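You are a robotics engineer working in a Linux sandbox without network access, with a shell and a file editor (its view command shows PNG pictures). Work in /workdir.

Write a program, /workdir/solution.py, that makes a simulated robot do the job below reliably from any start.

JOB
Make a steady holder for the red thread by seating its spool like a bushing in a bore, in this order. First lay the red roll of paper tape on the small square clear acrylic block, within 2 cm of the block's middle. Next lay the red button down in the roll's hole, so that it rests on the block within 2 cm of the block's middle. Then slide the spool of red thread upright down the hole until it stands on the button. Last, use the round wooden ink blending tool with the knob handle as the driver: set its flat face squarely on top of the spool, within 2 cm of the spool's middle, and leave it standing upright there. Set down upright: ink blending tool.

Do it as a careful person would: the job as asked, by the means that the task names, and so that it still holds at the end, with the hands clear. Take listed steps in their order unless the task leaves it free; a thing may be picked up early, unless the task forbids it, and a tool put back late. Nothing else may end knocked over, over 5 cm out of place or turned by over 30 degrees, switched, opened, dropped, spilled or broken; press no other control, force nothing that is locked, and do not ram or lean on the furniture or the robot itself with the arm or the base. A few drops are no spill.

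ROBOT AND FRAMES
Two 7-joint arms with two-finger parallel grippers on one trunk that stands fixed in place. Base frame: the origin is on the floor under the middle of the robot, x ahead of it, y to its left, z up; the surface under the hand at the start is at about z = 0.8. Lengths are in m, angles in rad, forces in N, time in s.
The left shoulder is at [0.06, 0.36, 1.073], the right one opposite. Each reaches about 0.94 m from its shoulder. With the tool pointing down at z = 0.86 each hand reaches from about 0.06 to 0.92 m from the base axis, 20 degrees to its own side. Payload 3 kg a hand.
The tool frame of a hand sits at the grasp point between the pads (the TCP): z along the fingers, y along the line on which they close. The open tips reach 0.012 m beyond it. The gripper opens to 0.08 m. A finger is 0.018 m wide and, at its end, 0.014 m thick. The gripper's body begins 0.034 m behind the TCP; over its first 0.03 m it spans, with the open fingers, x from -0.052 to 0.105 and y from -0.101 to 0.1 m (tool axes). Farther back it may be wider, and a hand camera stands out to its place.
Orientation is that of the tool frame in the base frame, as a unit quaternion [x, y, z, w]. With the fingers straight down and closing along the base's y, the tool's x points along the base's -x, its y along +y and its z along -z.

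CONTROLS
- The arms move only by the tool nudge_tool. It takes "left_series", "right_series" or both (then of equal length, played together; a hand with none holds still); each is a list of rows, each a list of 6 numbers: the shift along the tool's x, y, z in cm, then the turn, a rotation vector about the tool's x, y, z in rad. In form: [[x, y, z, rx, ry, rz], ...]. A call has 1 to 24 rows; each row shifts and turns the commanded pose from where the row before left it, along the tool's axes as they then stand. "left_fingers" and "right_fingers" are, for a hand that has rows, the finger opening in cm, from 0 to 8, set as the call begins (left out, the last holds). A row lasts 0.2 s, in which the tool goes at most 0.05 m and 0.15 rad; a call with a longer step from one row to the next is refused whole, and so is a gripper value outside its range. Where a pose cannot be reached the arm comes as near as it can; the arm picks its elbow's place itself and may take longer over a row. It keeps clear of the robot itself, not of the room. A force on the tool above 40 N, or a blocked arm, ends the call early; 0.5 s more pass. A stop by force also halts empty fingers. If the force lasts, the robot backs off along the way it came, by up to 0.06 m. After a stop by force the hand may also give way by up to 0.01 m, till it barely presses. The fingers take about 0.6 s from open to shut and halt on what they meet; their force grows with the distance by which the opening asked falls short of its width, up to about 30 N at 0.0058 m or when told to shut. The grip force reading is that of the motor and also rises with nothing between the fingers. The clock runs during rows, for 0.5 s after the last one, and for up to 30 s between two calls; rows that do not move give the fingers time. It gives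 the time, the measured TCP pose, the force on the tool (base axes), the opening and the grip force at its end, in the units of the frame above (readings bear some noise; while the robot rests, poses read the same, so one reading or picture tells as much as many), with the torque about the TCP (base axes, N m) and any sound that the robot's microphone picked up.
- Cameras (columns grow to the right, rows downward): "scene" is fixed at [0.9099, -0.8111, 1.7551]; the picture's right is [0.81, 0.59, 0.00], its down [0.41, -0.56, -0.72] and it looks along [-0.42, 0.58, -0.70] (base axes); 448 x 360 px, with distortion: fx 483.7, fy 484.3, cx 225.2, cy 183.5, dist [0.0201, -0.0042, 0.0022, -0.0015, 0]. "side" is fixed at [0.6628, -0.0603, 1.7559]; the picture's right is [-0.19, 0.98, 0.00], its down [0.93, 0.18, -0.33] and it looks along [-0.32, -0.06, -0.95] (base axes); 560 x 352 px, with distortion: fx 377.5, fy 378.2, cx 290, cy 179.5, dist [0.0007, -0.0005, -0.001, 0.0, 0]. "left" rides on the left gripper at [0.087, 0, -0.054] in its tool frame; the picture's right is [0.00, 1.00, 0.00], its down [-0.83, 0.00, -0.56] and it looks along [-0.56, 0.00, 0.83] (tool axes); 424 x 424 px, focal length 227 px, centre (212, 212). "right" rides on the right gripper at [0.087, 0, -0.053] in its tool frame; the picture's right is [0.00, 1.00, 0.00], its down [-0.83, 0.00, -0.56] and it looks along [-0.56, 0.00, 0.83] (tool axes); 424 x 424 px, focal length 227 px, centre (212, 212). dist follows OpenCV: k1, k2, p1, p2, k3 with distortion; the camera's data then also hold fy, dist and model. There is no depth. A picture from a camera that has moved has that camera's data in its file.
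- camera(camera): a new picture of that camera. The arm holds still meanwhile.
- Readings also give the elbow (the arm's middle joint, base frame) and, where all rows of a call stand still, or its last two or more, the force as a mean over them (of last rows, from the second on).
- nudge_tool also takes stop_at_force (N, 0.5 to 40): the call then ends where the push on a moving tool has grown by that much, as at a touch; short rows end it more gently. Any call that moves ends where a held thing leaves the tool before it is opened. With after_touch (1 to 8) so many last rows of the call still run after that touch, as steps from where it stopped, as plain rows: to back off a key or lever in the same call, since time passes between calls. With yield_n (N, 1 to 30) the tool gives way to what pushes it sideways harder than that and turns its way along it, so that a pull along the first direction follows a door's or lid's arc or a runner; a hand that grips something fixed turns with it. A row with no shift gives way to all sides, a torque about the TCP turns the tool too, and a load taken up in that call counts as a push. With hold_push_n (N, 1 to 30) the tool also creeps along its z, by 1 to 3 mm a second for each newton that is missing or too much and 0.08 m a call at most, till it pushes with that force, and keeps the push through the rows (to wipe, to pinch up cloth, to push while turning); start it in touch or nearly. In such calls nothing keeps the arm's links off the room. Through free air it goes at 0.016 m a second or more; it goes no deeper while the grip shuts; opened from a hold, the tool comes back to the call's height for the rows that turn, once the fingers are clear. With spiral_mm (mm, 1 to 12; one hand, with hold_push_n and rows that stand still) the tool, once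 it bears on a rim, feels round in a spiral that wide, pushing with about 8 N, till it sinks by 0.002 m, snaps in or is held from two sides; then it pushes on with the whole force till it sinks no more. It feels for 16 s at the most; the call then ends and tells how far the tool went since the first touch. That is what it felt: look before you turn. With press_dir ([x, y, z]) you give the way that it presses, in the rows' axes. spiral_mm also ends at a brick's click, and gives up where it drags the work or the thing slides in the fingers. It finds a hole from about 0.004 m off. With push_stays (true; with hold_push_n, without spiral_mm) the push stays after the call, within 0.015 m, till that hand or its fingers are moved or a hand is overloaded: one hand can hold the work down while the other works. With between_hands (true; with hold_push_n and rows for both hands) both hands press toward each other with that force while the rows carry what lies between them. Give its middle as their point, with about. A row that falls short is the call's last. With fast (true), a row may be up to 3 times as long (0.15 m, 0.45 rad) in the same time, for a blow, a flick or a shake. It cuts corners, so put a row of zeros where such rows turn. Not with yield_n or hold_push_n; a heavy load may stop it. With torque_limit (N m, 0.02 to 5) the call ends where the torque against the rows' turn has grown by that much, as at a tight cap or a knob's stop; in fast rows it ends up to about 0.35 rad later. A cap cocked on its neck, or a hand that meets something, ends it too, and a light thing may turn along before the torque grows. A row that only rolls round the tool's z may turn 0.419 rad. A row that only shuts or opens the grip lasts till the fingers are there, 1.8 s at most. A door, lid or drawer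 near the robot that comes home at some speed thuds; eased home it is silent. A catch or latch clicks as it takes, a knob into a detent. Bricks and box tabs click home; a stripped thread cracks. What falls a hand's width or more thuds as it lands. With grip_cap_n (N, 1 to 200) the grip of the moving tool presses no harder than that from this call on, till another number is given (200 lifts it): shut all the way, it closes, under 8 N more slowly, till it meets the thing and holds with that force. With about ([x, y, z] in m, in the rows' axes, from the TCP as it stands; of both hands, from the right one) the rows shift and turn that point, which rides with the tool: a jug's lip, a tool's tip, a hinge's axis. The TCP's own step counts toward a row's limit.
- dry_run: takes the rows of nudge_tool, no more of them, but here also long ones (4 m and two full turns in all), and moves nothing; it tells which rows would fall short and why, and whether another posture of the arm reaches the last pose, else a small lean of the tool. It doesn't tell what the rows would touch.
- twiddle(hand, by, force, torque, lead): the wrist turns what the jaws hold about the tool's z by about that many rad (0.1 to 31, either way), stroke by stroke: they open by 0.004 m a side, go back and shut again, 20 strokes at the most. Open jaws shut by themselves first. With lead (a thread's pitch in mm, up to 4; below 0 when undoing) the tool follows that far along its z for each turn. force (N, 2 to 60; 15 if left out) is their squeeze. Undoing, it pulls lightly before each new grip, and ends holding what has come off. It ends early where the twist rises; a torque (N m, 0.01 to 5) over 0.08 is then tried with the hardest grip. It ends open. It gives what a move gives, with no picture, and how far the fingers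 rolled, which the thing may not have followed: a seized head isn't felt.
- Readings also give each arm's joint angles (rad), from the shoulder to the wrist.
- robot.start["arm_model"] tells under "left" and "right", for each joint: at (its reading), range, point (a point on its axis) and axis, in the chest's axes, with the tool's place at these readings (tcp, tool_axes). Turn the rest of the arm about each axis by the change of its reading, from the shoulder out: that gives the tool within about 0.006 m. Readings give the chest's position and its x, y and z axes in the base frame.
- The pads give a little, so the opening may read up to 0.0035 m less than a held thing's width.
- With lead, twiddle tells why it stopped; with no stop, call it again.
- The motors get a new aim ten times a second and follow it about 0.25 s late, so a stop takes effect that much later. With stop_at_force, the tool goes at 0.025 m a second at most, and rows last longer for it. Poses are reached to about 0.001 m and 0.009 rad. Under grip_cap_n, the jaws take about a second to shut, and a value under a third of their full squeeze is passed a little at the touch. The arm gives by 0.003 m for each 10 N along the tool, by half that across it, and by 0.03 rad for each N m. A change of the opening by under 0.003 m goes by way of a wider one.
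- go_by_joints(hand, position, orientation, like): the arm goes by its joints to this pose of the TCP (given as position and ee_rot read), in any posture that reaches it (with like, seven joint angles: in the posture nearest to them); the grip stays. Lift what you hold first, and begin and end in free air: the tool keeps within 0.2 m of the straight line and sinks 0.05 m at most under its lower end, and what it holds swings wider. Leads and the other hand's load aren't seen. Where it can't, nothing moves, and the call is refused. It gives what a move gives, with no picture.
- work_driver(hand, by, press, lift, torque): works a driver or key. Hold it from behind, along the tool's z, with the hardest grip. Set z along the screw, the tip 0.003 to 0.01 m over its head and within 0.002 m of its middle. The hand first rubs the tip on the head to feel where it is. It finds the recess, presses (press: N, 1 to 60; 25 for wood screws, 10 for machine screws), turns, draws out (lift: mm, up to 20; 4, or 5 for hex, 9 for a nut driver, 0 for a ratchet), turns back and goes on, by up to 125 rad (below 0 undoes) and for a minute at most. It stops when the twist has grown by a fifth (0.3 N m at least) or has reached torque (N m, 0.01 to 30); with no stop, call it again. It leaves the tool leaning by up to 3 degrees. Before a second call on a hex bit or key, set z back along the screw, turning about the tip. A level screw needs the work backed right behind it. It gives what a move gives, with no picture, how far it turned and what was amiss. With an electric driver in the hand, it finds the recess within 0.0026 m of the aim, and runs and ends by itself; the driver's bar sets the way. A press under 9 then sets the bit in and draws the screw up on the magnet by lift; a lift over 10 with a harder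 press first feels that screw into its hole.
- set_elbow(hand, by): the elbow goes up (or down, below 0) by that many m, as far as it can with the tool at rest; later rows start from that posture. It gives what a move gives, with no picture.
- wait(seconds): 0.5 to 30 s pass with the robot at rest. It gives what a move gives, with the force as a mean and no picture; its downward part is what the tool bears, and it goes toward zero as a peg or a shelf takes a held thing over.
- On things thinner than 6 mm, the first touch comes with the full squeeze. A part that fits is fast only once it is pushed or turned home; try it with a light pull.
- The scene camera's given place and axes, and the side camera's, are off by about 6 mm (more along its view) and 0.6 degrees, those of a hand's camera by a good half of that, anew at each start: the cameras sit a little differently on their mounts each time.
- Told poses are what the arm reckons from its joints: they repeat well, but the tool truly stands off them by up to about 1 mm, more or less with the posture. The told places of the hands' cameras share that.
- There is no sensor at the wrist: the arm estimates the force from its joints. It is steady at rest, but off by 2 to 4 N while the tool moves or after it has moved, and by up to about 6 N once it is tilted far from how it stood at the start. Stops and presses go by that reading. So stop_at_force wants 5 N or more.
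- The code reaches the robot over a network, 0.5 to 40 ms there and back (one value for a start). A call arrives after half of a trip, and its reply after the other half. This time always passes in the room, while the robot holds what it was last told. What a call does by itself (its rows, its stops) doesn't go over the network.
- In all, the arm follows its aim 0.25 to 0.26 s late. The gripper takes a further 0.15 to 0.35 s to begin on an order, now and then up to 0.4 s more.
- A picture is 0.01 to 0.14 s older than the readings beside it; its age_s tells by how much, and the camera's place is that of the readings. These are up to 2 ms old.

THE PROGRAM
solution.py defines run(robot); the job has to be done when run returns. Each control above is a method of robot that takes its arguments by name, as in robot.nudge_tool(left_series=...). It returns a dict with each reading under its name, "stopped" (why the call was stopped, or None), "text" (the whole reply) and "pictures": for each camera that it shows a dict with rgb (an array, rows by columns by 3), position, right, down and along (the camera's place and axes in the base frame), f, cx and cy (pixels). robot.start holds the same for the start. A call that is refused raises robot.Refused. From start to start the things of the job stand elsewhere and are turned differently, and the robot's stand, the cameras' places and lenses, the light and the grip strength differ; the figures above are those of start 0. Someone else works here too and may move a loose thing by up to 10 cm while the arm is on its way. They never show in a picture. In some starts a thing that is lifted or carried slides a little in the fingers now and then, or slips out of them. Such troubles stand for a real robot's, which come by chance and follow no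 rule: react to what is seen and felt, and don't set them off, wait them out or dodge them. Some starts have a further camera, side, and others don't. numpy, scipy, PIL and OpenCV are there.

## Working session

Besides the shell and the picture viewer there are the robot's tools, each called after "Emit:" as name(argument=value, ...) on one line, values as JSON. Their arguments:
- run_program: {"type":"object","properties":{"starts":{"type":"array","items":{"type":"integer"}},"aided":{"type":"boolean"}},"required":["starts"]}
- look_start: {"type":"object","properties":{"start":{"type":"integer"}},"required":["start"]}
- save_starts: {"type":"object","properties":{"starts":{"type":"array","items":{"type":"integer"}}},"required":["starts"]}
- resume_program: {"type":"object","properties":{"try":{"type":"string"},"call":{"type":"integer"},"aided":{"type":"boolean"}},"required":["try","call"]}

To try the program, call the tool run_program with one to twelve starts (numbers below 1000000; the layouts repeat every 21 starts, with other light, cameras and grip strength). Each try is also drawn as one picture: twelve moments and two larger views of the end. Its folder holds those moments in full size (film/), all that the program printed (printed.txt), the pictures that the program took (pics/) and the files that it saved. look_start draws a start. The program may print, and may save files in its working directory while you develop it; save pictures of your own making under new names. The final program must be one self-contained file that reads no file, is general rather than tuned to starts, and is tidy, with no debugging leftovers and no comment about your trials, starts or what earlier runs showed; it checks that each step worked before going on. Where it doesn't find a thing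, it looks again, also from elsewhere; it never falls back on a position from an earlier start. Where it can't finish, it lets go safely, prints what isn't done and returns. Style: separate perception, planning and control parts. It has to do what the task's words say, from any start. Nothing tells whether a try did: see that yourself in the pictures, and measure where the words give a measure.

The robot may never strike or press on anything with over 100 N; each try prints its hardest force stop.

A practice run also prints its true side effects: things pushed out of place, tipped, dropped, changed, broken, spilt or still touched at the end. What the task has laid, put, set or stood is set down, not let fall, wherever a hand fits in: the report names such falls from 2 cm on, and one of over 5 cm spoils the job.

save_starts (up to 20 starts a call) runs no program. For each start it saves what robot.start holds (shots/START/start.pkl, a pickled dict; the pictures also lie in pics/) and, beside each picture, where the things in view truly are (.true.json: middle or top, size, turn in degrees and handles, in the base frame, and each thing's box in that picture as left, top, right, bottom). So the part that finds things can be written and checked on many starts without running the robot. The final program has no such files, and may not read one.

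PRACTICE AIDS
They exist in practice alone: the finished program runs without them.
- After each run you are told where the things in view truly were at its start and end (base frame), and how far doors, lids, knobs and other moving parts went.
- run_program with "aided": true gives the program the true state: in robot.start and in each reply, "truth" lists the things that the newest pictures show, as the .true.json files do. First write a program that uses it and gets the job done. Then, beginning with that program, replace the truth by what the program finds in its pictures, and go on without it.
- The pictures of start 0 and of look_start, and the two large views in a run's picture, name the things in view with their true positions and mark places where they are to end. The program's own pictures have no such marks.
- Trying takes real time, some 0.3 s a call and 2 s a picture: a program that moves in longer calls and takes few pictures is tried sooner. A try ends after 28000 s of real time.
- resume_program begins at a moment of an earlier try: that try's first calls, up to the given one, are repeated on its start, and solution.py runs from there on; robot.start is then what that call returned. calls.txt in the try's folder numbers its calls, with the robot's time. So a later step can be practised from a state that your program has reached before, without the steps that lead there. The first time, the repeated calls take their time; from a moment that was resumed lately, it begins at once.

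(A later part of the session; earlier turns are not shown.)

View /workdir/dev/a.png

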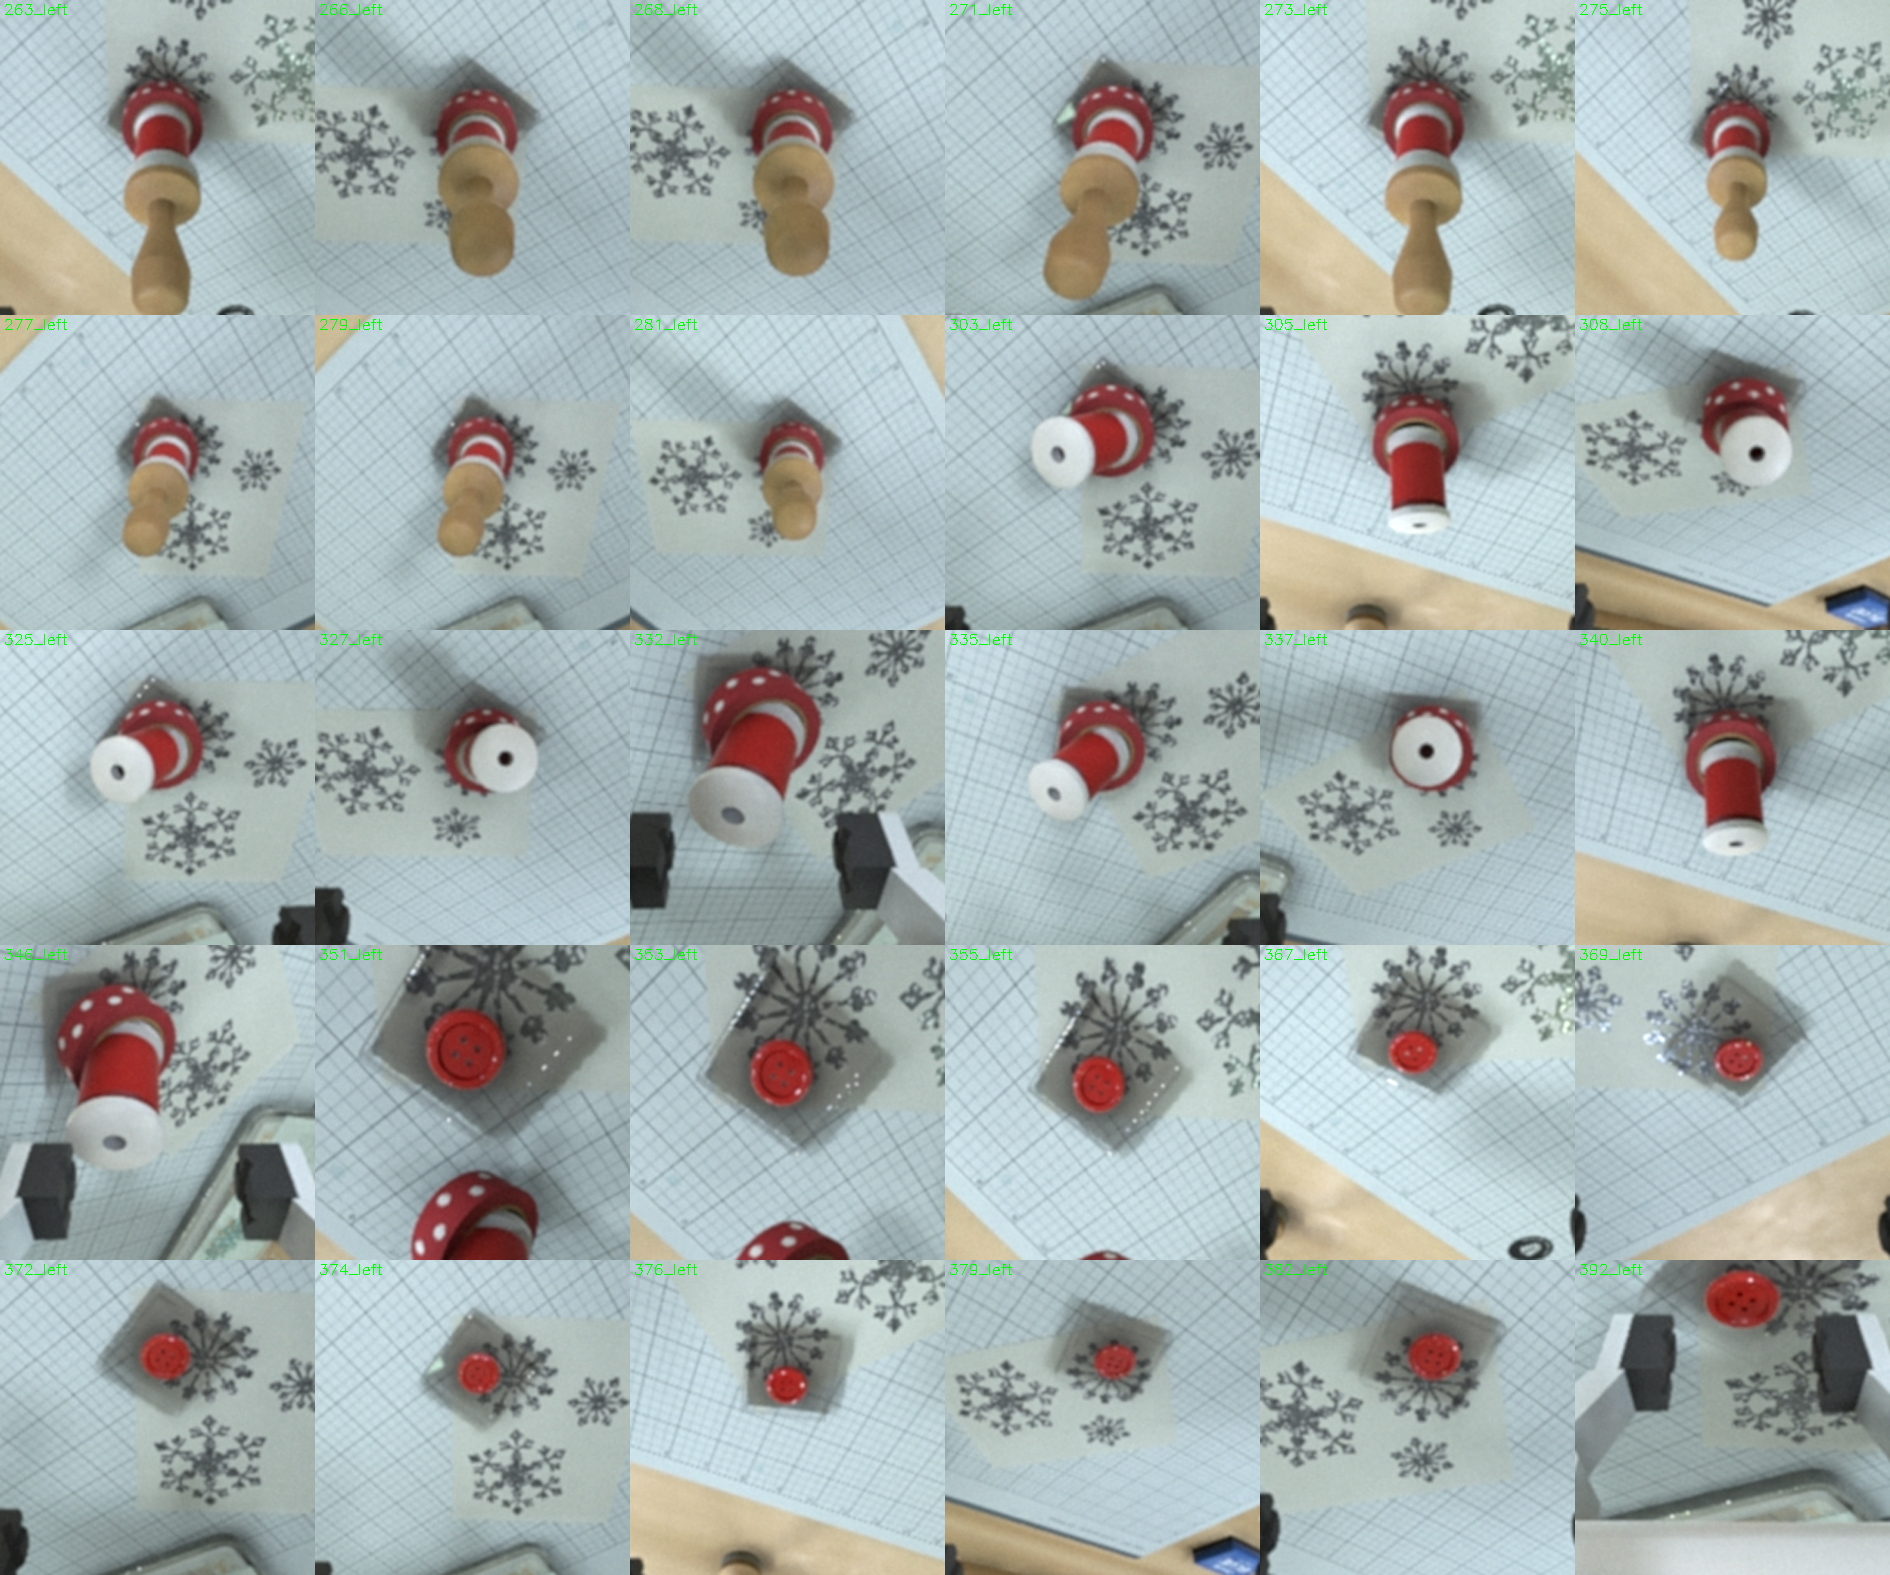

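```bash
cd /workdir; ls -lt dev/e*.py | awk '{print $5,$8,$9}' | tr '\n' ';'; echo; ls runs | tr '\n' ' '; echo; for f in 17 18 19 20 21 22 23 24 60 61; do echo "--- e$f"; head -c 700 dev/e$f.py; done
```

```text
1505 05:08 dev/e61.py;5303 04:35 dev/e60.py;960 23:48 dev/e24.py;967 23:37 dev/e23.py;1105 20:20 dev/e22.py;402 19:49 dev/ed.py;578 17:44 dev/e21.py;1281 16:29 dev/e20.py;2556 16:21 dev/e19.py;1459 15:59 dev/e18.py;1036 15:48 dev/e17.py;1702 15:41 dev/e16.py;737 15:35 dev/e15.py;821 15:27 dev/e14.py;720 15:19 dev/e13.py;639 15:12 dev/e12.py;1294 15:02 dev/e11.py;514 14:17 dev/e10.py;1324 14:03 dev/e9.py;567 13:35 dev/e8.py;680 13:25 dev/e7.py;1356 13:17 dev/e6.py;590 13:11 dev/e5.py;1092 13:04 dev/e4.py;1646 12:51 dev/e3.py;1488 12:45 dev/e2.py;1297 12:41 dev/e1.py;
003_start0 004_start0 005_start0 006_start0 007_start0 008_start0 009_start0 010_start0 011_start0 012_start0 013_start0 014_start0 015_start0 016_start0 017_start0 018_start0 019_start0 020_start0 021_start0 022_start0 023_start1 023_start10 023_start2 023_start3 023_start4 023_start5 023_start6 023_start7 023_start8 023_start9 024_start3 025_start3 026_start3 027_start0 027_start2 027_start3 027_start7 028_start2 029_start2 030_start1 030_start4 030_start5 030_start6 030_start7 030_start8 031_start1 032_start0 032_start6 032_start7 032_start9 033_start0 033_start7 034_start10 034_start11 034_start12 034_start13 034_start7 034_start9 035_start0 036_start0 037_start10 037_start11 037_start13 037_start14 038_start10 038_start15 038_start16 038_start17 038_start18 039_start10 039_start18 040_start15 040_start16 040_start17 040_start19 040_start2 040_start20 040_start3 041_start14 041_start20 042_start105 042_start106 042_start109 042_start110 042_start111 042_start112 043_start110 043_start111 043_start112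 044_start111 045_start111 046_start110 046_start111 046_start112 046_start113 046_start114 046_start115 046_start116 046_start117 046_start118 046_start119 047_start114 047_start120 047_start121 047_start122 047_start123 047_start124 047_start125 047_start126 047_start127 047_start128 047_start129 047_start130 048_start131 048_start132 048_start133 048_start134 048_start135 048_start136 048_start137 048_start138 048_start139 048_start140 048_start141 
--- e17
def yaws(): return [(x['name'].split()[-1],x['yaw']) for x in W.last['truth'] if x['name'].split()[-1] in ('roll','spool')]
def run(robot):
    R=A(robot,'right'); b=np.array([0,0,0.0296]); foot=R.p+R.R.apply(b); hole=np.array([foot[0]-0.001,foot[1],0.829])
    for k in (10,7,13,4,16,1):
        R.go(hole+[0,0,0.0296+0.006],down(0.3+np.radians(k)),say=False,step=0.005)
        I=Ins(R,b,hole); I.R0=down(0.3+np.radians(k)); a=0.2
        R.go(*I.pose(0,0.006,a),step=0.005,astep=0.06,say=False)
        R.go(*I.pose(0.0,0.001,a),step=0.001,say=False); I.bias[2]=0.001
        for F,aa in ((6,a),(8,0.1),(8,0.03),(8,0),(16,0),(26,0),(30,0)):
            I.step(F,aa,tag=f'k{k}')
            if I.fo--- e18
def yaws(): return [(x['name'].split()[-1],x['centre'],x['yaw'],x['tilt']) for x in W.last['truth'] if x['name'].split()[-1] in ('roll','spool')]
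def run(robot):
    R=A(robot,'right'); R0=down(0.3); S=['spool','roll']
    c=np.array([0.6600,-0.0597]); zt=0.8841; k=np.array([-0.2,0.0])
    for it in range(7):
        R.go([*c,zt+0.003],R0,f=0,say=False,hold=3); R.go(R.cp+np.r_[c,zt+0.002]-R.p,say=False); base=R.cp.copy(); base[2]=zt; out=[]
        ds=(0.001,0.003,0.006,0.010,0.014,0.018)
        for d in ds:
            R.go(base+np.r_[k*d,-d],R0,step=0.002,say=False); out.append((*((R.p[:2]-c)*1000).round(1).tolist(),round(float(R.p[2]-0.88)*1000,1),W.last['right_contact_force']))
        --- e19
def yaws(): return [(x['name'].split()[-1],x['centre'],x['yaw'],x['tilt']) for x in W.last['truth'] if x['name'].split()[-1] in ('roll','spool')]
def run(robot):
    R=A(robot,'right'); L=A(robot,'left'); D=lambda d:down(np.radians(d))
    L.go([0.45,0.5,1.1],down(),say=False)
    at=lambda c,z:np.array([c[0],c[1],z])
    sp=truth('thread spool')[0]; R.go(at(sp,0.93),D(136-180+90),f=4.5,say=False); R.go(R.cp,D(136),say=False); R.pic('s'); sp=truth('thread spool')[0]
    R.go(at(sp,0.93),say=False); R.go(at(sp,0.848),step=0.02,say=False); R.grip(0); R.go(at(sp,0.9),say=False)
    y=np.array([np.cos(np.radians(104)),np.sin(np.radians(104)),0]); roll=np.array([0.353,-0.225,0.807])
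    R.go(at(r--- e20
def yaws(): return [(x['name'].split()[-1],x['centre'],x['yaw'],x['tilt']) for x in W.last['truth'] if x['name'].split()[-1] in ('roll',)]
def run(robot):
    R=A(robot,'right'); D=lambda d,l=0:down(np.radians(d),l)
    at=lambda c,z:np.array([c[0],c[1],z])
    roll=np.array([0.353,-0.225,0.807])
    R.go(at(roll,0.9),D(14),f=2,say=False); R.pic('r')
    for hd,sg,dep in ((14,1,0.002),(14,-1,0.002),(14+36,1,0.002),(14,1,0.0035),(32,1,0.001)):
        roll=truth('red paper tape roll')[0]
        Rh=D(hd,0.62); y=Rh.apply([0,1,0]); low=Rh.apply([-0.0088,0,0.0126]); mid=low.copy()
        xh=Rh.apply([1,0,0]); xh[2]=0; xh/=np.linalg.norm(xh)
        q=at(roll,0.815-dep)+y*sg*0.0167-low+xh*dep*0--- e21
import numpy as np, json
from scipy.spatial.transform import Rotation as Rot
def down(yaw=0.0, lean=0.0):
    return Rot.from_euler('z', yaw) * Rot.from_quat([0,1,0,0]) * Rot.from_euler('y', lean)
def run(robot):
    st=robot.start
    print(st['text'][:1500])
    p=np.array(st['left_position']); R=Rot.from_quat(st['left_ee_rot'])
    r=robot.dry_run(left_series=[[*map(float,R.inv().apply(np.array([0.5,-0.209,0.9])-p)*100),0,0,0]]); print(r['text'])
    r=robot.nudge_tool(left_series=[[*map(float,R.inv().apply(np.array([0.5,-0.209,0.9])-p)*100),0,0,0]]); print(r['text'])
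--- e22
def run(robot):
    R=A(robot,'right'); R0=R.R; p0=R.p.copy()
    def hop(aim,up=0.004,n=2,dwell=3):
        rows=[]; cur=R.cp
        pts=[cur+(aim+[0,0,up]-cur)*(i+1)/n for i in range(n)]+[aim+[0,0,up*(1-(i+1)/n)] for i in range(n)]+[aim]*dwell
        for q in pts: rows.append([*map(float,R0.inv().apply(q-cur)*100),0,0,0]); cur=q
        W.last=robot.nudge_tool(right_series=rows); R.cp=aim.copy()
    rng=np.random.default_rng(0)
    for up,n in ((0.004,2),(0.002,1),(0.008,2),(0.004,1)):
        out=[]
        for k in range(10):
            d=np.r_[rng.uniform(-0.001,0.001,2),0]
            hop(p0+d,up,n); out.append((R.p-p0-d)*1000)
        out=np.array(out); print(up,n,'mean',out.mean(0--- e23
import re
def peak():
    m=re.search(r'at (\d+) N',W.last['stopped'] or ''); return float(m.group(1)) if m else 0
def run(robot):
    R=A(robot,'right'); S=['spool','roll','block']; R0=R.R; p0=R.p.copy(); print(p0, W.last['right_width'])
    R.pic('start',show=S)
    for v,h,over in ((0.12,0.02,0.012),(0.24,0.03,0.016),(0.24,0.03,0.03)):
        R.sync(); R.go(p0+[0,0,h],R0,step=0.01,say=False,hold=3)
        for k in range(3):
            e=(p0-R.p)*[1,1,0]
            if np.linalg.norm(e)<0.0003: break
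            R.go(R.cp+0.7*e,say=False,hold=3)
        print('above',((R.p-p0)*1000).round(1))
        R.go(R.cp-[0,0,h+over],step=v*0.2,say=False)
        print('v',v,'peak',peak(),((R.p-p0--- e24
H=0.018
def run(robot):
    R=A(robot,'right'); S=['spool','roll','block']; R0=R.R; p0=R.p.copy()
    R.sync(); R.go(p0+[0,0,H],R0,step=0.01,say=False,hold=3)
    for k in range(5):
        e=(p0-R.p)*[1,1,0]
        if np.linalg.norm(e)<0.0002: break
        R.go(R.cp+0.7*e,say=False,hold=3)
    print('above',((R.p-p0)*1000).round(1))
    R.grip(3.6,n=3); R.pic('dropped',show=S)
    c=truth('thread spool')[0]
    if c[2]<0.8495:
        R.go(R.p+[0,0,0.01],say=False); R.grip(0,n=3); top=np.array([p0[0],p0[1],c[2]+0.0215+0.0126])
        R.go(top+[0,0,0.002],say=False,hold=2); base=R.cp+(top-R.p)
        for d in (0.002,0.006,0.010,0.014,0.017,0.019,0.019,0.019):
            R.go(base+[-0.17--- e60
from ed import *
H='00_head.py'
sub(H,'''    """An arm has come only near to where it was to go."""
''','''    """An arm has come only near to the pose to which it was to go."""

    def __init__(self, side, pose):
        super().__init__(f"the {side} arm cannot reach {pose.position.round(3)}")
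        self.side, self.pose = side, pose
''')
between(P,'def fit(view, guess','def align(','''def fit(view, guess, reach=8, others=(), base=()):
    """The guess slid at its height to where it fits the view best, with its score; its base slides along."""
    def template_of(body):
        return Template(view, [part.moved(body.foot - guess.foot) for part in base] + [body], others)

    body = guess
--- e61
from ed import *
sub(L,'PASSING_GAP = 10 * MM         # from the things of the job','PASSING_GAP = 18 * MM         # from the things of the job; more than a load can slide in the fingers')
sub(L,'> 0 and room > PASSING_GAP:','> 0 and room > 10 * MM:')
sub(B,'def set_down(self, arm, place, foot, start=12 * MM):','def set_down(self, arm, place, foot, start=PASSING_GAP):')
sub(B,'''    # ----- handling -----
''','''    def confirm(self, guess):
        """Measure a thing with the arm that sees it best; one that is not near the guess is noted as lost."""
        body, views = self.measure(self.arm_to_see(guess.foot, exactly=True), guess)
        if body is None:
            self.lose(guess)
    
```

```bash
cd /workdir; cat src/90_debug.py; cat dev/build.sh; cat dev/base.py
```

```text
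# ---- debug shim ----
import pickle, traceback, functools, time as _time
_LOG = []
_OUT = open('debug.txt', 'w', buffering=1); _print = print
def print(*a, **k):
    _print(*a, file=_OUT)
    if a and isinstance(a[0], str) and not a[0].startswith('  '): _print(*a)
_SHORT = {'red paper tape roll': 'roll', 'small acrylic block': 'block', 'thread spool': 'spool', 'ink blending tool': 'tool', 'button': 'btn'}
_STACK = []
class _Spy:
    def __init__(s, robot):
        s._r = robot; s.start = robot.start; s.Refused = robot.Refused; s.last = robot.start; s.n = 0; s.seen = {}
    def _truth(s, r):
        for t in r.get('truth') or []:
            if t['name'] in _SHORT:
                k = _SHORT[t['name']]; c = np.array(t['centre'])
                if k == 'btn':
                    old = s.seen.setdefault('btns', [])
                    if not any(np.linalg.norm(c - o) < 0.0015 for o in old): old.append(c); print('      TRUE btn', c, t['tilt'])
                elif k not in s.seen or np.linalg.norm(s.seen[k][0] - c) > 0.0005 or s.seen[k][1] != t['tilt']:
                    s.seen[k] = (c, t['tilt']); print('      TRUE', k, c, t['tilt'])
    def nudge_tool(s, **kw):
        s.n += 1
        r = s.last = s._r.nudge_tool(**kw); side = 'left' if 'left_series' in kw else 'right'
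        print(f"    {s.n} {'/'.join(_STACK[-2:])} {side[0]} rows {len(kw[side+'_series'])} t {r['time']} p {r[side+'_position']} F {r[side+'_contact_force']} w {r[side+'_width']}", (r['stopped'] or '')[:150], *[f'{k}={v}' for k, v in r.items() if 'sound' in k or 'heard' in k])
        return r
    def camera(s, camera):
        s.n += 1
        r = s._r.camera(camera=camera)
        _LOG.append((f"{s.n} {'/'.join(_STACK[-3:-1])}", camera, r['pictures'][camera], {k: v for k, v in s.last.items() if k not in ('pictures', 'truth')}, r.get('truth'), _CTX()))
        print(f'    {s.n} pic {len(_LOG)-1}'); s._truth(r)
        if _BENCH and camera in _BENCH[0].arms:
            arm = _BENCH[0].arms[camera]
            for b in arm.carried:
                for t in r.get('truth') or []:
                    d = np.array(t['centre']) - b.middle
                    if t['name'] in _SHORT and np.linalg.norm(d) < 0.015: print('  HAND', b.shape.name, 'true-believed (tool mm)', (d @ arm.axes * 1000).round(1), 'tilt', t['tilt'])
        return r
    def __getattr__(s, k):
        f = getattr(s._r, k)
        def g(**kw):
            s.n += 1; r = f(**kw); print('   ', s.n, k, r.get('stopped'))
            if 'left_position' in r: s.last = r
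            return r
        return g
def _fmt(v):
    if isinstance(v, Body): return f'{v.shape.name}{(v.foot*1000).round(1).tolist()}' + ('' if v.axis[2] > 0.99999 else f'ax{v.axis.round(3).tolist()}') + f's{v.score:.2f}'
    if isinstance(v, Block): return f'block{(v.middle*1000).round().tolist()}s{v.score:.2f}'
    if isinstance(v, Pose): return f'pose{(v.position*1000).round(1).tolist()}h{v.heading:.2f}l{v.lean:.2f}'
    if isinstance(v, Transfer): return f'{v.side} {_fmt(v.pick)} {_fmt(v.place)}'
    if isinstance(v, Arm): return v.side
    if isinstance(v, View): return 'view'
    if isinstance(v, (list, tuple)): return '[' + ', '.join(_fmt(x) for x in v[:5]) + ']'
    if isinstance(v, np.ndarray): return str((v*1000).round(1).tolist()) if v.size < 7 else 'arr'
    return str(v)
def _wrap(f, name, show=True):
    @functools.wraps(f)
    def g(*a, **k):
        _STACK.append(name)
        try:
            r = f(*a, **k)
        except Trouble as t:
            print('  !!', name, t); raise
        finally:
            _STACK.pop()
        if show and 'rank_blocks' not in _STACK: print('  >', name, _fmt(r), (a[0].error * 1000).round(1) if isinstance(a[0], Camera) else '')
        return r
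    return g
_BENCH = []
def _CTX():
    if not _BENCH: return None
    b = _BENCH[0]
    pack = lambda x: (x.shape.name, x.foot, x.axis, x.score)
    return dict(told={s: (a.camera.told_place, a.camera.told_axes) for s, a in b.arms.items()}, error={s: a.camera.error.copy() for s, a in b.arms.items()}, cal={s: a.camera.calibrated for s, a in b.arms.items()},
                things=[pack(x) for x in b.things.values()], carried={s: [pack(x) for x in a.carried] for s, a in b.arms.items()})
_init = Bench.__init__
def _binit(s, r): _init(s, r); _BENCH[:] = [s]
Bench.__init__ = _binit
for _n in ('rank', 'rank_blocks', 'triangulate', 'recognise', 'button_in_hole', 'plan_transfer', 'search_blocks', 'fit_load', 'fit_landed', 'plan_righting', 'fit_stack', 'plan_relay'):
    if _n in globals(): globals()[_n] = _wrap(globals()[_n], _n)
for _c, _quiet in ((Job, ('views_of', 'placed')), (Bench, ('others', 'safe_height', 'explained', 'note', 'follow_lead', 'go', 'use', 'look_from', 'spots_for', 'plan', 'arm_to_see', 'views_round', 'look_past_load'))):
    for _n, _f in list(vars(_c).items()):
        if callable(_f) and not _n.startswith('_') and _n not in _quiet: setattr(_c, _n, _wrap(_f, _n))
for _n in ('settle', 'lower', 'set_opening', 'look'): setattr(Arm, _n, _wrap(getattr(Arm, _n), _n, False))
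Camera.calibrate = _wrap(Camera.calibrate, 'camcal')
_run = run
def run(robot):
    t0 = _time.process_time()
    _work = Job.work
    def work(s):
        try: _work(s)
        except Exception: print(traceback.format_exc()); raise
    Job.work = work
    try:
        _run(_Spy(robot))
    except Exception:
        traceback.print_exc(); print(traceback.format_exc())
    print('cpu', round(_time.process_time() - t0))
    pickle.dump(_LOG, open('log.pkl', 'wb'))
#!/bin/bash
cd /workdir/src
if [ "$1" = final ]; then cat [0-8]*.py > ../solution.py; else cat [0-9]*.py $1 > ../solution.py; fi
python3 -m py_compile ../solution.py && wc -l ../solution.py
import numpy as np, pickle, json
from scipy.spatial.transform import Rotation as Rot
def down(yaw=0.0, lean=0.0):
    return Rot.from_euler('z', yaw) * Rot.from_quat([0,1,0,0]) * Rot.from_euler('y', lean)
class W: last=None; log=[]; truth=None
class A:
    def __init__(s, robot, side):
        s.r=robot; s.side=side
        if W.last is None: W.last=robot.start; W.truth=robot.start.get('truth')
        s.sync()
    def sync(s): s.cp=s.p; s.cR=s.R
    @property
    def p(s): return np.array(W.last[s.side+'_position'])
    @property
    def R(s): return Rot.from_quat(W.last[s.side+'_ee_rot'])
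    def go(s,p,R=None,f=None,step=0.04,astep=0.14,say=True,hold=0,**kw):
        R=s.cR if R is None else R; p=np.array(p,float); p0,R0=s.cp,s.cR
        rv=(R0.inv()*R).as_rotvec()
        n=int(max(1,np.ceil(np.linalg.norm(p-p0)/step),np.ceil(np.linalg.norm(rv)/astep)))
        rows=[list(map(float,np.r_[(R0*Rot.from_rotvec(rv*i/n)).inv().apply((p-p0)/n)*100,rv/n])) for i in range(n)]+[[0.]*6]*hold
        s.cp,s.cR=p,R
        for i in range(0,len(rows),24):
            a={s.side+'_series':rows[i:i+24]}
            if f is not None: a[s.side+'_fingers']=f
            W.last=s.r.nudge_tool(**a,**kw)
            if W.last['stopped']: s.sync(); break
        if say: s.say('go',p,R)
        return W.last
    def settle(s,p,R=None,n=3,tol=0.0002):
        p=np.array(p,float)
        for i in range(n):
            e=p-s.p
            if np.linalg.norm(e)<tol: break
            s.go(s.cp+e,None,say=False); s.say('  settle',p,R)
    def say(s,tag,p=None,R=None):
        l=W.last
        print(tag,'t',l['time'],'p',s.p,'err',None if p is None else ((s.p-np.array(p))*1000).round(1),None if R is None else (R.inv()*s.R).as_rotvec().round(4),'F',l[s.side+'_contact_force'],'w',l[s.side+'_width'],l[s.side+'_finger_force'],'stop',(l['stopped'] or '')[:60],*[f'{k}={v}' for k,v in l.items() if not k.startswith(('left','right','chest','stop')) and k not in('text','time','stopped','truth','pictures','arm_model')])
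    def grip(s,f,n=1,**kw):
        W.last=s.r.nudge_tool(**{s.side+'_series':[[0]*6]*n,s.side+'_fingers':f},**kw); s.say('grip')
    def pic(s,tag,cam=None,show=()):
        cam=cam or s.side
        r=s.r.camera(camera=cam); W.truth=r.get('truth')
        W.log.append((tag,cam,r['pictures'][cam],{k:v for k,v in W.last.items() if k not in('pictures',)},r.get('truth')))
        print('pic',tag,[(x['name'].split()[-1],x['centre'],x['tilt']) for x in (W.truth or []) if x['name'].split()[-1] in show])
        return r['pictures'][cam]
def dump(name='log.pkl'): pickle.dump(W.log,open(name,'wb'))
def truth(name):
    return [np.array(x['centre']) for x in W.truth if x['name']==name]
```

```bash
cd /workdir; cat dev/ins.py; for f in 11 12 13 14 15 16 17; do echo "--- e$f"; cat dev/e$f.py; done
```

```text
class Ins:
    def __init__(s,H,b,hole,sign=1,axis='y'):
        s.H=H; s.b=np.array(b); s.hole=np.array(hole); s.R0=H.R
        u=s.R0.apply([sign,0,0] if axis=='y' else [0,sign,0]); u[2]=0; s.u=u/np.linalg.norm(u); s.v=np.cross([0,0,1],s.u); s.bias=np.zeros(3)
    def pose(s,x,h,a,t=0,c=0):
        Rn=Rot.from_rotvec(s.v*a+s.u*c)*s.R0
        return s.hole+s.u*x+s.v*t+[0,0,h]-Rn.apply(s.b),Rn
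    def foot(s):
        f=s.H.p+s.H.R.apply(s.b)-s.hole; return np.array([f@s.u,f@s.v,f[2]])
    def F(s): return np.array([np.dot(W.last[s.H.side+'_contact_force'],a) for a in (s.u,s.v,[0,0,1])])
    def rep(s,tag):
        S=['spool','roll','block']
        print('##',tag,'s,t,h',(s.foot()*1000).round(1),'tilt',round(np.degrees((s.H.R*s.R0.inv()).as_rotvec()@s.v),1),'F',s.F().round(1),'T',np.round([np.dot(W.last[s.H.side+'_ft_torque'],a) for a in (s.u,s.v)],2),(W.last['stopped'] or '')[:50],[(x['name'].split()[-1],x['centre'],x['tilt']) for x in W.last['truth'] if x['name'].split()[-1] in S][:3])
    def step(s,F,a,x=0,c=0,gain=0.7,tag='',dmax=0.004):
        f=s.foot(); s.bias[:2]+=gain*(np.array([x,0])-f[:2]); s.bias[2]-=np.clip((F-s.F()[2])/2000,-dmax,dmax)
        s.H.go(*s.pose(x+s.bias[0],s.bias[2],a,s.bias[1],c),step=0.0015,astep=0.025,say=False); s.rep(f'{tag} F{F} a{a}')
--- e11
def run(robot):
    R=A(robot,'right'); b=np.array([0,0,0.0296]); foot=R.p+R.R.apply(b); R0=R.R
    I=Ins(R,b,[foot[0],foot[1],0.829]); a=0.26
    R.go(*I.pose(0,0.010,0),step=0.005,say=False)
    R.go(*I.pose(0,0.010,a),step=0.005,astep=0.06,say=False)
    R.go(*I.pose(0.0,0.002,a),step=0.001,say=False); I.bias[2]=0.002; I.rep('in')
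    for F,aa in ((6,a),(12,a),(16,0.2),(20,0.14),(24,0.08),(26,0.03),(26,0),(26,0)): I.step(F,aa)
    R.pic('held',show=['spool','roll'])
    top=R.p+R.R.apply([0,0,0.0296-0.043])
    for F in (12,3): I.step(F,0,dmax=0.008)
    R.grip(5); R.sync()
    R.go(R.p+[0,0,0.04],R0); R.grip(0); R.pic('above',show=['spool','roll'])
    J=Ins(R,[0,0,0.0126],top); J.R0=R0
    R.go(*J.pose(0,0.004,0),step=0.005,say=False); J.bias[2]=0.004; J.rep('over')
    for F in (8,16,24,32,35): J.step(F,0)
    for d in (0.006,0.012,0.018):
        z=J.bias[2]
        R.go(*J.pose(J.bias[0],z-d,0,J.bias[1]),step=0.05,say=False); J.rep(f'stroke {d}'); print(W.last['text'][:500])
        R.pic('s',show=['spool','roll'])
        J.bias[2]=J.foot()[2]; J.bias[:2]=0
        R.go(*J.pose(0,J.bias[2],0),step=0.005,say=False)
        for F in (16,28,34): J.step(F,0,dmax=0.007)
    J.step(0,0,dmax=0.03)
    R.go(R.p+[0,0,0.03],R0); R.pic('end',show=['spool','roll'])
    dump()
--- e12
def run(robot):
    R=A(robot,'right'); b=np.array([0,0,0.0296]); foot=R.p+R.R.apply(b)
    R.go(R.p+[0,0,0.008],down(0.3+0.26),say=False)
    I=Ins(R,b,[foot[0],foot[1],0.829],sign=-1,axis='x'); a=0.47
    R.go(*I.pose(0,0.012,0),step=0.005,say=False)
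    R.go(*I.pose(0,0.012,a),step=0.005,astep=0.06,say=False)
    R.go(*I.pose(0,0.002,a),step=0.001,say=False); I.bias[2]=0.002; I.rep('in')
    R.pic('in')
    for F in (8,14,20,24,28,30,33,33): I.step(F,a,0); print(W.last['right_width'])
    R.pic('deep')
    for aa in (0.40,0.33,0.26,0.2,0.14,0.08,0.03,0,0): I.step(32,aa,0); R.pic('right'); print(W.last['right_width'])
    dump()
--- e13
def run(robot):
    R=A(robot,'right'); b=np.array([0,0,0.0296]); foot=R.p+R.R.apply(b)
    R.go(R.p+[0,0,0.008],down(0.3+0.26),say=False)
    I=Ins(R,b,[foot[0],foot[1],0.829],sign=-1,axis='x'); a=0.47
    R.go(*I.pose(0,0.012,0),step=0.005,say=False)
    R.go(*I.pose(0,0.012,a),step=0.005,astep=0.06,say=False)
    R.go(*I.pose(0,0.002,a),step=0.001,say=False); I.bias[2]=0.002; I.rep('in')
    for F in (8,14,20,26,28): I.step(F,a,0)
    R.pic('deep')
    for k in range(3):
        for c in (0.06,0.12,0.0,-0.06,-0.12,0):
            I.step(28,a,0,c,tag=f'c{c}')
            if abs(c)>0.1: R.pic(f'c{c}')
            if I.foot()[2]<-0.009: break
        R.pic('mid')
        if I.foot()[2]<-0.009: break
    dump()
--- e14
def run(robot):
    R=A(robot,'right'); R0=down(0.3); S=['spool','roll']
    J=Ins(R,[0,0,0.0126],[0.6603,-0.0595,0.8715]); J.R0=R0
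    R.go(*J.pose(0,0.004,0),step=0.005,say=False); J.bias[2]=0.004; J.rep('over')
    for F in (8,16,24,32,35): J.step(F,0)
    for d in (0.026,0.034,0.042):
        z=J.bias[2]; k=d/0.017
        R.go(*J.pose(J.bias[0]*(1+k*0.7),z-d,0,J.bias[1]*(1+k*0.7)),step=0.05,say=False); J.rep(f'stroke {d}'); print(W.last['stopped'])
        R.pic('s',show=S)
        import re
        if float(re.search(r'at (\d+) N',W.last['stopped'] or 'at 0 N').group(1))>80: break
        J.bias[2]=J.foot()[2]; J.bias[:2]=0
        R.go(*J.pose(0,J.bias[2],0),step=0.005,say=False)
        for F in (16,28,34): J.step(F,0,dmax=0.007)
    R.sync()
    R.go(R.p+[0,0,0.03],R0); R.pic('end',show=S)
    dump()
--- e15
import re
def peak():
    m=re.search(r'at (\d+) N',W.last['stopped'] or ''); return float(m.group(1)) if m else 0
def run(robot):
    R=A(robot,'right'); R0=down(0.3); S=['spool','roll']
    top=np.array([0.660,-0.060,0.8715+0.0126-0.0005])
    for v in (0.03,0.05,0.07,0.09,0.11,0.13,0.15,0.18,0.21):
        R.go(top+[0,0,0.02],R0,say=False)
        R.go(top-[0,0,0.025],R0,step=v*0.2,say=False)
        f=peak(); print('v',v,'peak',f,'p',R.p,[(x['name'].split()[-1],x['centre'],x['tilt']) for x in W.last['truth'] if x['name'].split()[-1] in S][:3])
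        R.sync(); R.go(R.p+[0,0,0.02],say=False); R.pic(f'v{v}',show=S)
        c=truth('thread spool')[0]; top[:2]=c[:2]; top[2]=c[2]+0.0215+0.0126
        if f>75: break
    dump()
--- e16
def run(robot):
    R=A(robot,'right'); R0=down(0.3); S=['spool','roll']
    def touch(xy,z,tag):
        R.go([xy[0],xy[1],z+0.0126+0.004],R0,say=False,step=0.02); out=[]
        for d in (0.001,0.003,0.005):
            R.go([xy[0],xy[1],z+0.0126-d],R0,step=0.0015,say=False,hold=1); out.append((round(R.p[2],4),W.last['right_contact_force'][2]))
        print('##',tag,out); R.go([xy[0],xy[1],z+0.0126+0.006],R0,say=False,step=0.002)
    c=np.array([0.660,-0.060]); m=np.array([0.60,-0.10])
    touch(c,0.8715,'spool on rim')
    R.grip(4.5); R.go([*c,0.872],step=0.01,say=False); R.grip(0); R.go([*c,0.91],step=0.01,say=False)
    R.go([*m,0.91],say=False); R.go([*m,0.85],say=False); R.go([*m,0.840],step=0.002,stop_at_force=5); R.sync(); R.grip(4.5); R.go([*m,0.9],say=False); R.grip(0); R.pic('x',show=S)
    sp=truth('thread spool')[0]
    touch(sp[:2],sp[2]+0.0215,'spool on mat')
    R.go([*m,0.9],say=False); m2=m+[0.0,0.035]; R.go([*m2,0.9],say=False); touch(m2,sp[2]-0.0215,'mat'); R.go([*m2,0.9],say=False)
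    R.go([*c,0.9],say=False); R.pic('y',show=S); c=truth('red paper tape roll')[0][:2]
    touch(c+[0.008,0],0.829,'roll')
    R.pic('z',show=S)
    for hd in (14,32):
        Rh=down(np.radians(hd)); y=Rh.apply([0,1,0])[:2]
        for dep in (0.0015,0.004,0.009):
            c=truth('red paper tape roll')[0][:2]; q=c+y*0.015
            R.go([*q,0.85],Rh,f=1.7,say=False,hold=2); R.go([*q,0.829+0.0126-dep],Rh,step=0.003,say=False)
            R.grip(0,grip_cap_n=10); w1=W.last['right_width']; R.grip(0,grip_cap_n=200)
            print('## wall',hd,dep,R.p,w1,W.last['right_width']); R.pic('w',show=S); R.grip(1.7); R.go([*q,0.85],Rh,say=False); R.pic('u',show=S)
    dump()
--- e17
def yaws(): return [(x['name'].split()[-1],x['yaw']) for x in W.last['truth'] if x['name'].split()[-1] in ('roll','spool')]
def run(robot):
    R=A(robot,'right'); b=np.array([0,0,0.0296]); foot=R.p+R.R.apply(b); hole=np.array([foot[0]-0.001,foot[1],0.829])
    for k in (10,7,13,4,16,1):
        R.go(hole+[0,0,0.0296+0.006],down(0.3+np.radians(k)),say=False,step=0.005)
        I=Ins(R,b,hole); I.R0=down(0.3+np.radians(k)); a=0.2
        R.go(*I.pose(0,0.006,a),step=0.005,astep=0.06,say=False)
        R.go(*I.pose(0.0,0.001,a),step=0.001,say=False); I.bias[2]=0.001
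        for F,aa in ((6,a),(8,0.1),(8,0.03),(8,0),(16,0),(26,0),(30,0)):
            I.step(F,aa,tag=f'k{k}')
            if I.foot()[2]<-0.003: break
        print(yaws()); R.pic(f'k{k}')
        if I.foot()[2]<-0.003:
            for F in (10,15,20,20): I.step(F,0)
            R.pic('in'); break
        for F in (15,3,0): I.step(F,0,dmax=0.008)
        hole[:2]=(R.p+R.R.apply(b))[:2]
        R.go(R.cp+[0,0,0.006],say=False,step=0.002); I.rep('up')
    dump()
```

```bash
cd /workdir; for r in 013 014 015 016 017 018 019 020 021 022; do echo "=== $r"; tail -n 3 runs/${r}_start0/solution.py | cut -c1-150; wc -l runs/${r}_start0/printed.txt; done; python3 -c "import mujoco" 2>&1
```

```text
=== 013
    J.step(0,0,dmax=0.03)
    R.go(R.p+[0,0,0.03],R0); R.pic('end',show=['spool','roll'])
    dump()
85 runs/013_start0/printed.txt
=== 014
    R.pic('deep')
    for aa in (0.40,0.33,0.26,0.2,0.14,0.08,0.03,0,0): I.step(32,aa,0); R.pic('right'); print(W.last['right_width'])
    dump()
46 runs/014_start0/printed.txt
=== 015
        R.pic('mid')
        if I.foot()[2]<-0.009: break
    dump()
34 runs/015_start0/printed.txt
=== 016
    R.sync()
    R.go(R.p+[0,0,0.03],R0); R.pic('end',show=S)
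    dump()
26 runs/016_start0/printed.txt
=== 017
        c=truth('thread spool')[0]; top[:2]=c[:2]; top[2]=c[2]+0.0215+0.0126
        if f>75: break
    dump()
18 runs/017_start0/printed.txt
=== 018
            R.grip(0,grip_cap_n=10); w1=W.last['right_width']; R.grip(0,grip_cap_n=200)
            print('## wall',hd,dep,R.p,w1,W.last['right_width']); R.pic('w',show=S); R.grip(1.7); R.go([*q,0.85],Rh,say=False); R.pic('u',show=S)
    dump()
48 runs/018_start0/printed.txt
=== 019
        hole[:2]=(R.p+R.R.apply(b))[:2]
        R.go(R.cp+[0,0,0.006],say=False,step=0.002); I.rep('up')
    dump()
78 runs/019_start0/printed.txt
=== 020
        p=R.cp.copy(); R.go(p+[0,0,0.002],say=False); R.go(p+[0,0,0.002],down(0.3+np.radians(3)),say=False); R.go(p-[0,0,0.0005],say=False); print('  
        R.grip(4,n=2,grip_cap_n=200); R.go([*c,zt+0.004],R0,say=False)
    dump()
91 runs/020_start0/printed.txt
=== 021
    squeeze(sp+y*0.05,14,4.5,'spool vertex')
    squeeze(sp+y*0.05,23,4.5,'spool flat')
    dump()
26 runs/021_start0/printed.txt
=== 022
        print('##',hd,sg,dep,((R.p-q)*1000).round(1),yaws(),out); R.pic('w'); R.grip(1.6,n=2); R.go(q+[0,0,0.02],say=False); R.pic('u')
    R.grip(0,n=4); R.grip(0,grip_cap_n=4,n=3)
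    dump()
23 runs/022_start0/printed.txt
```

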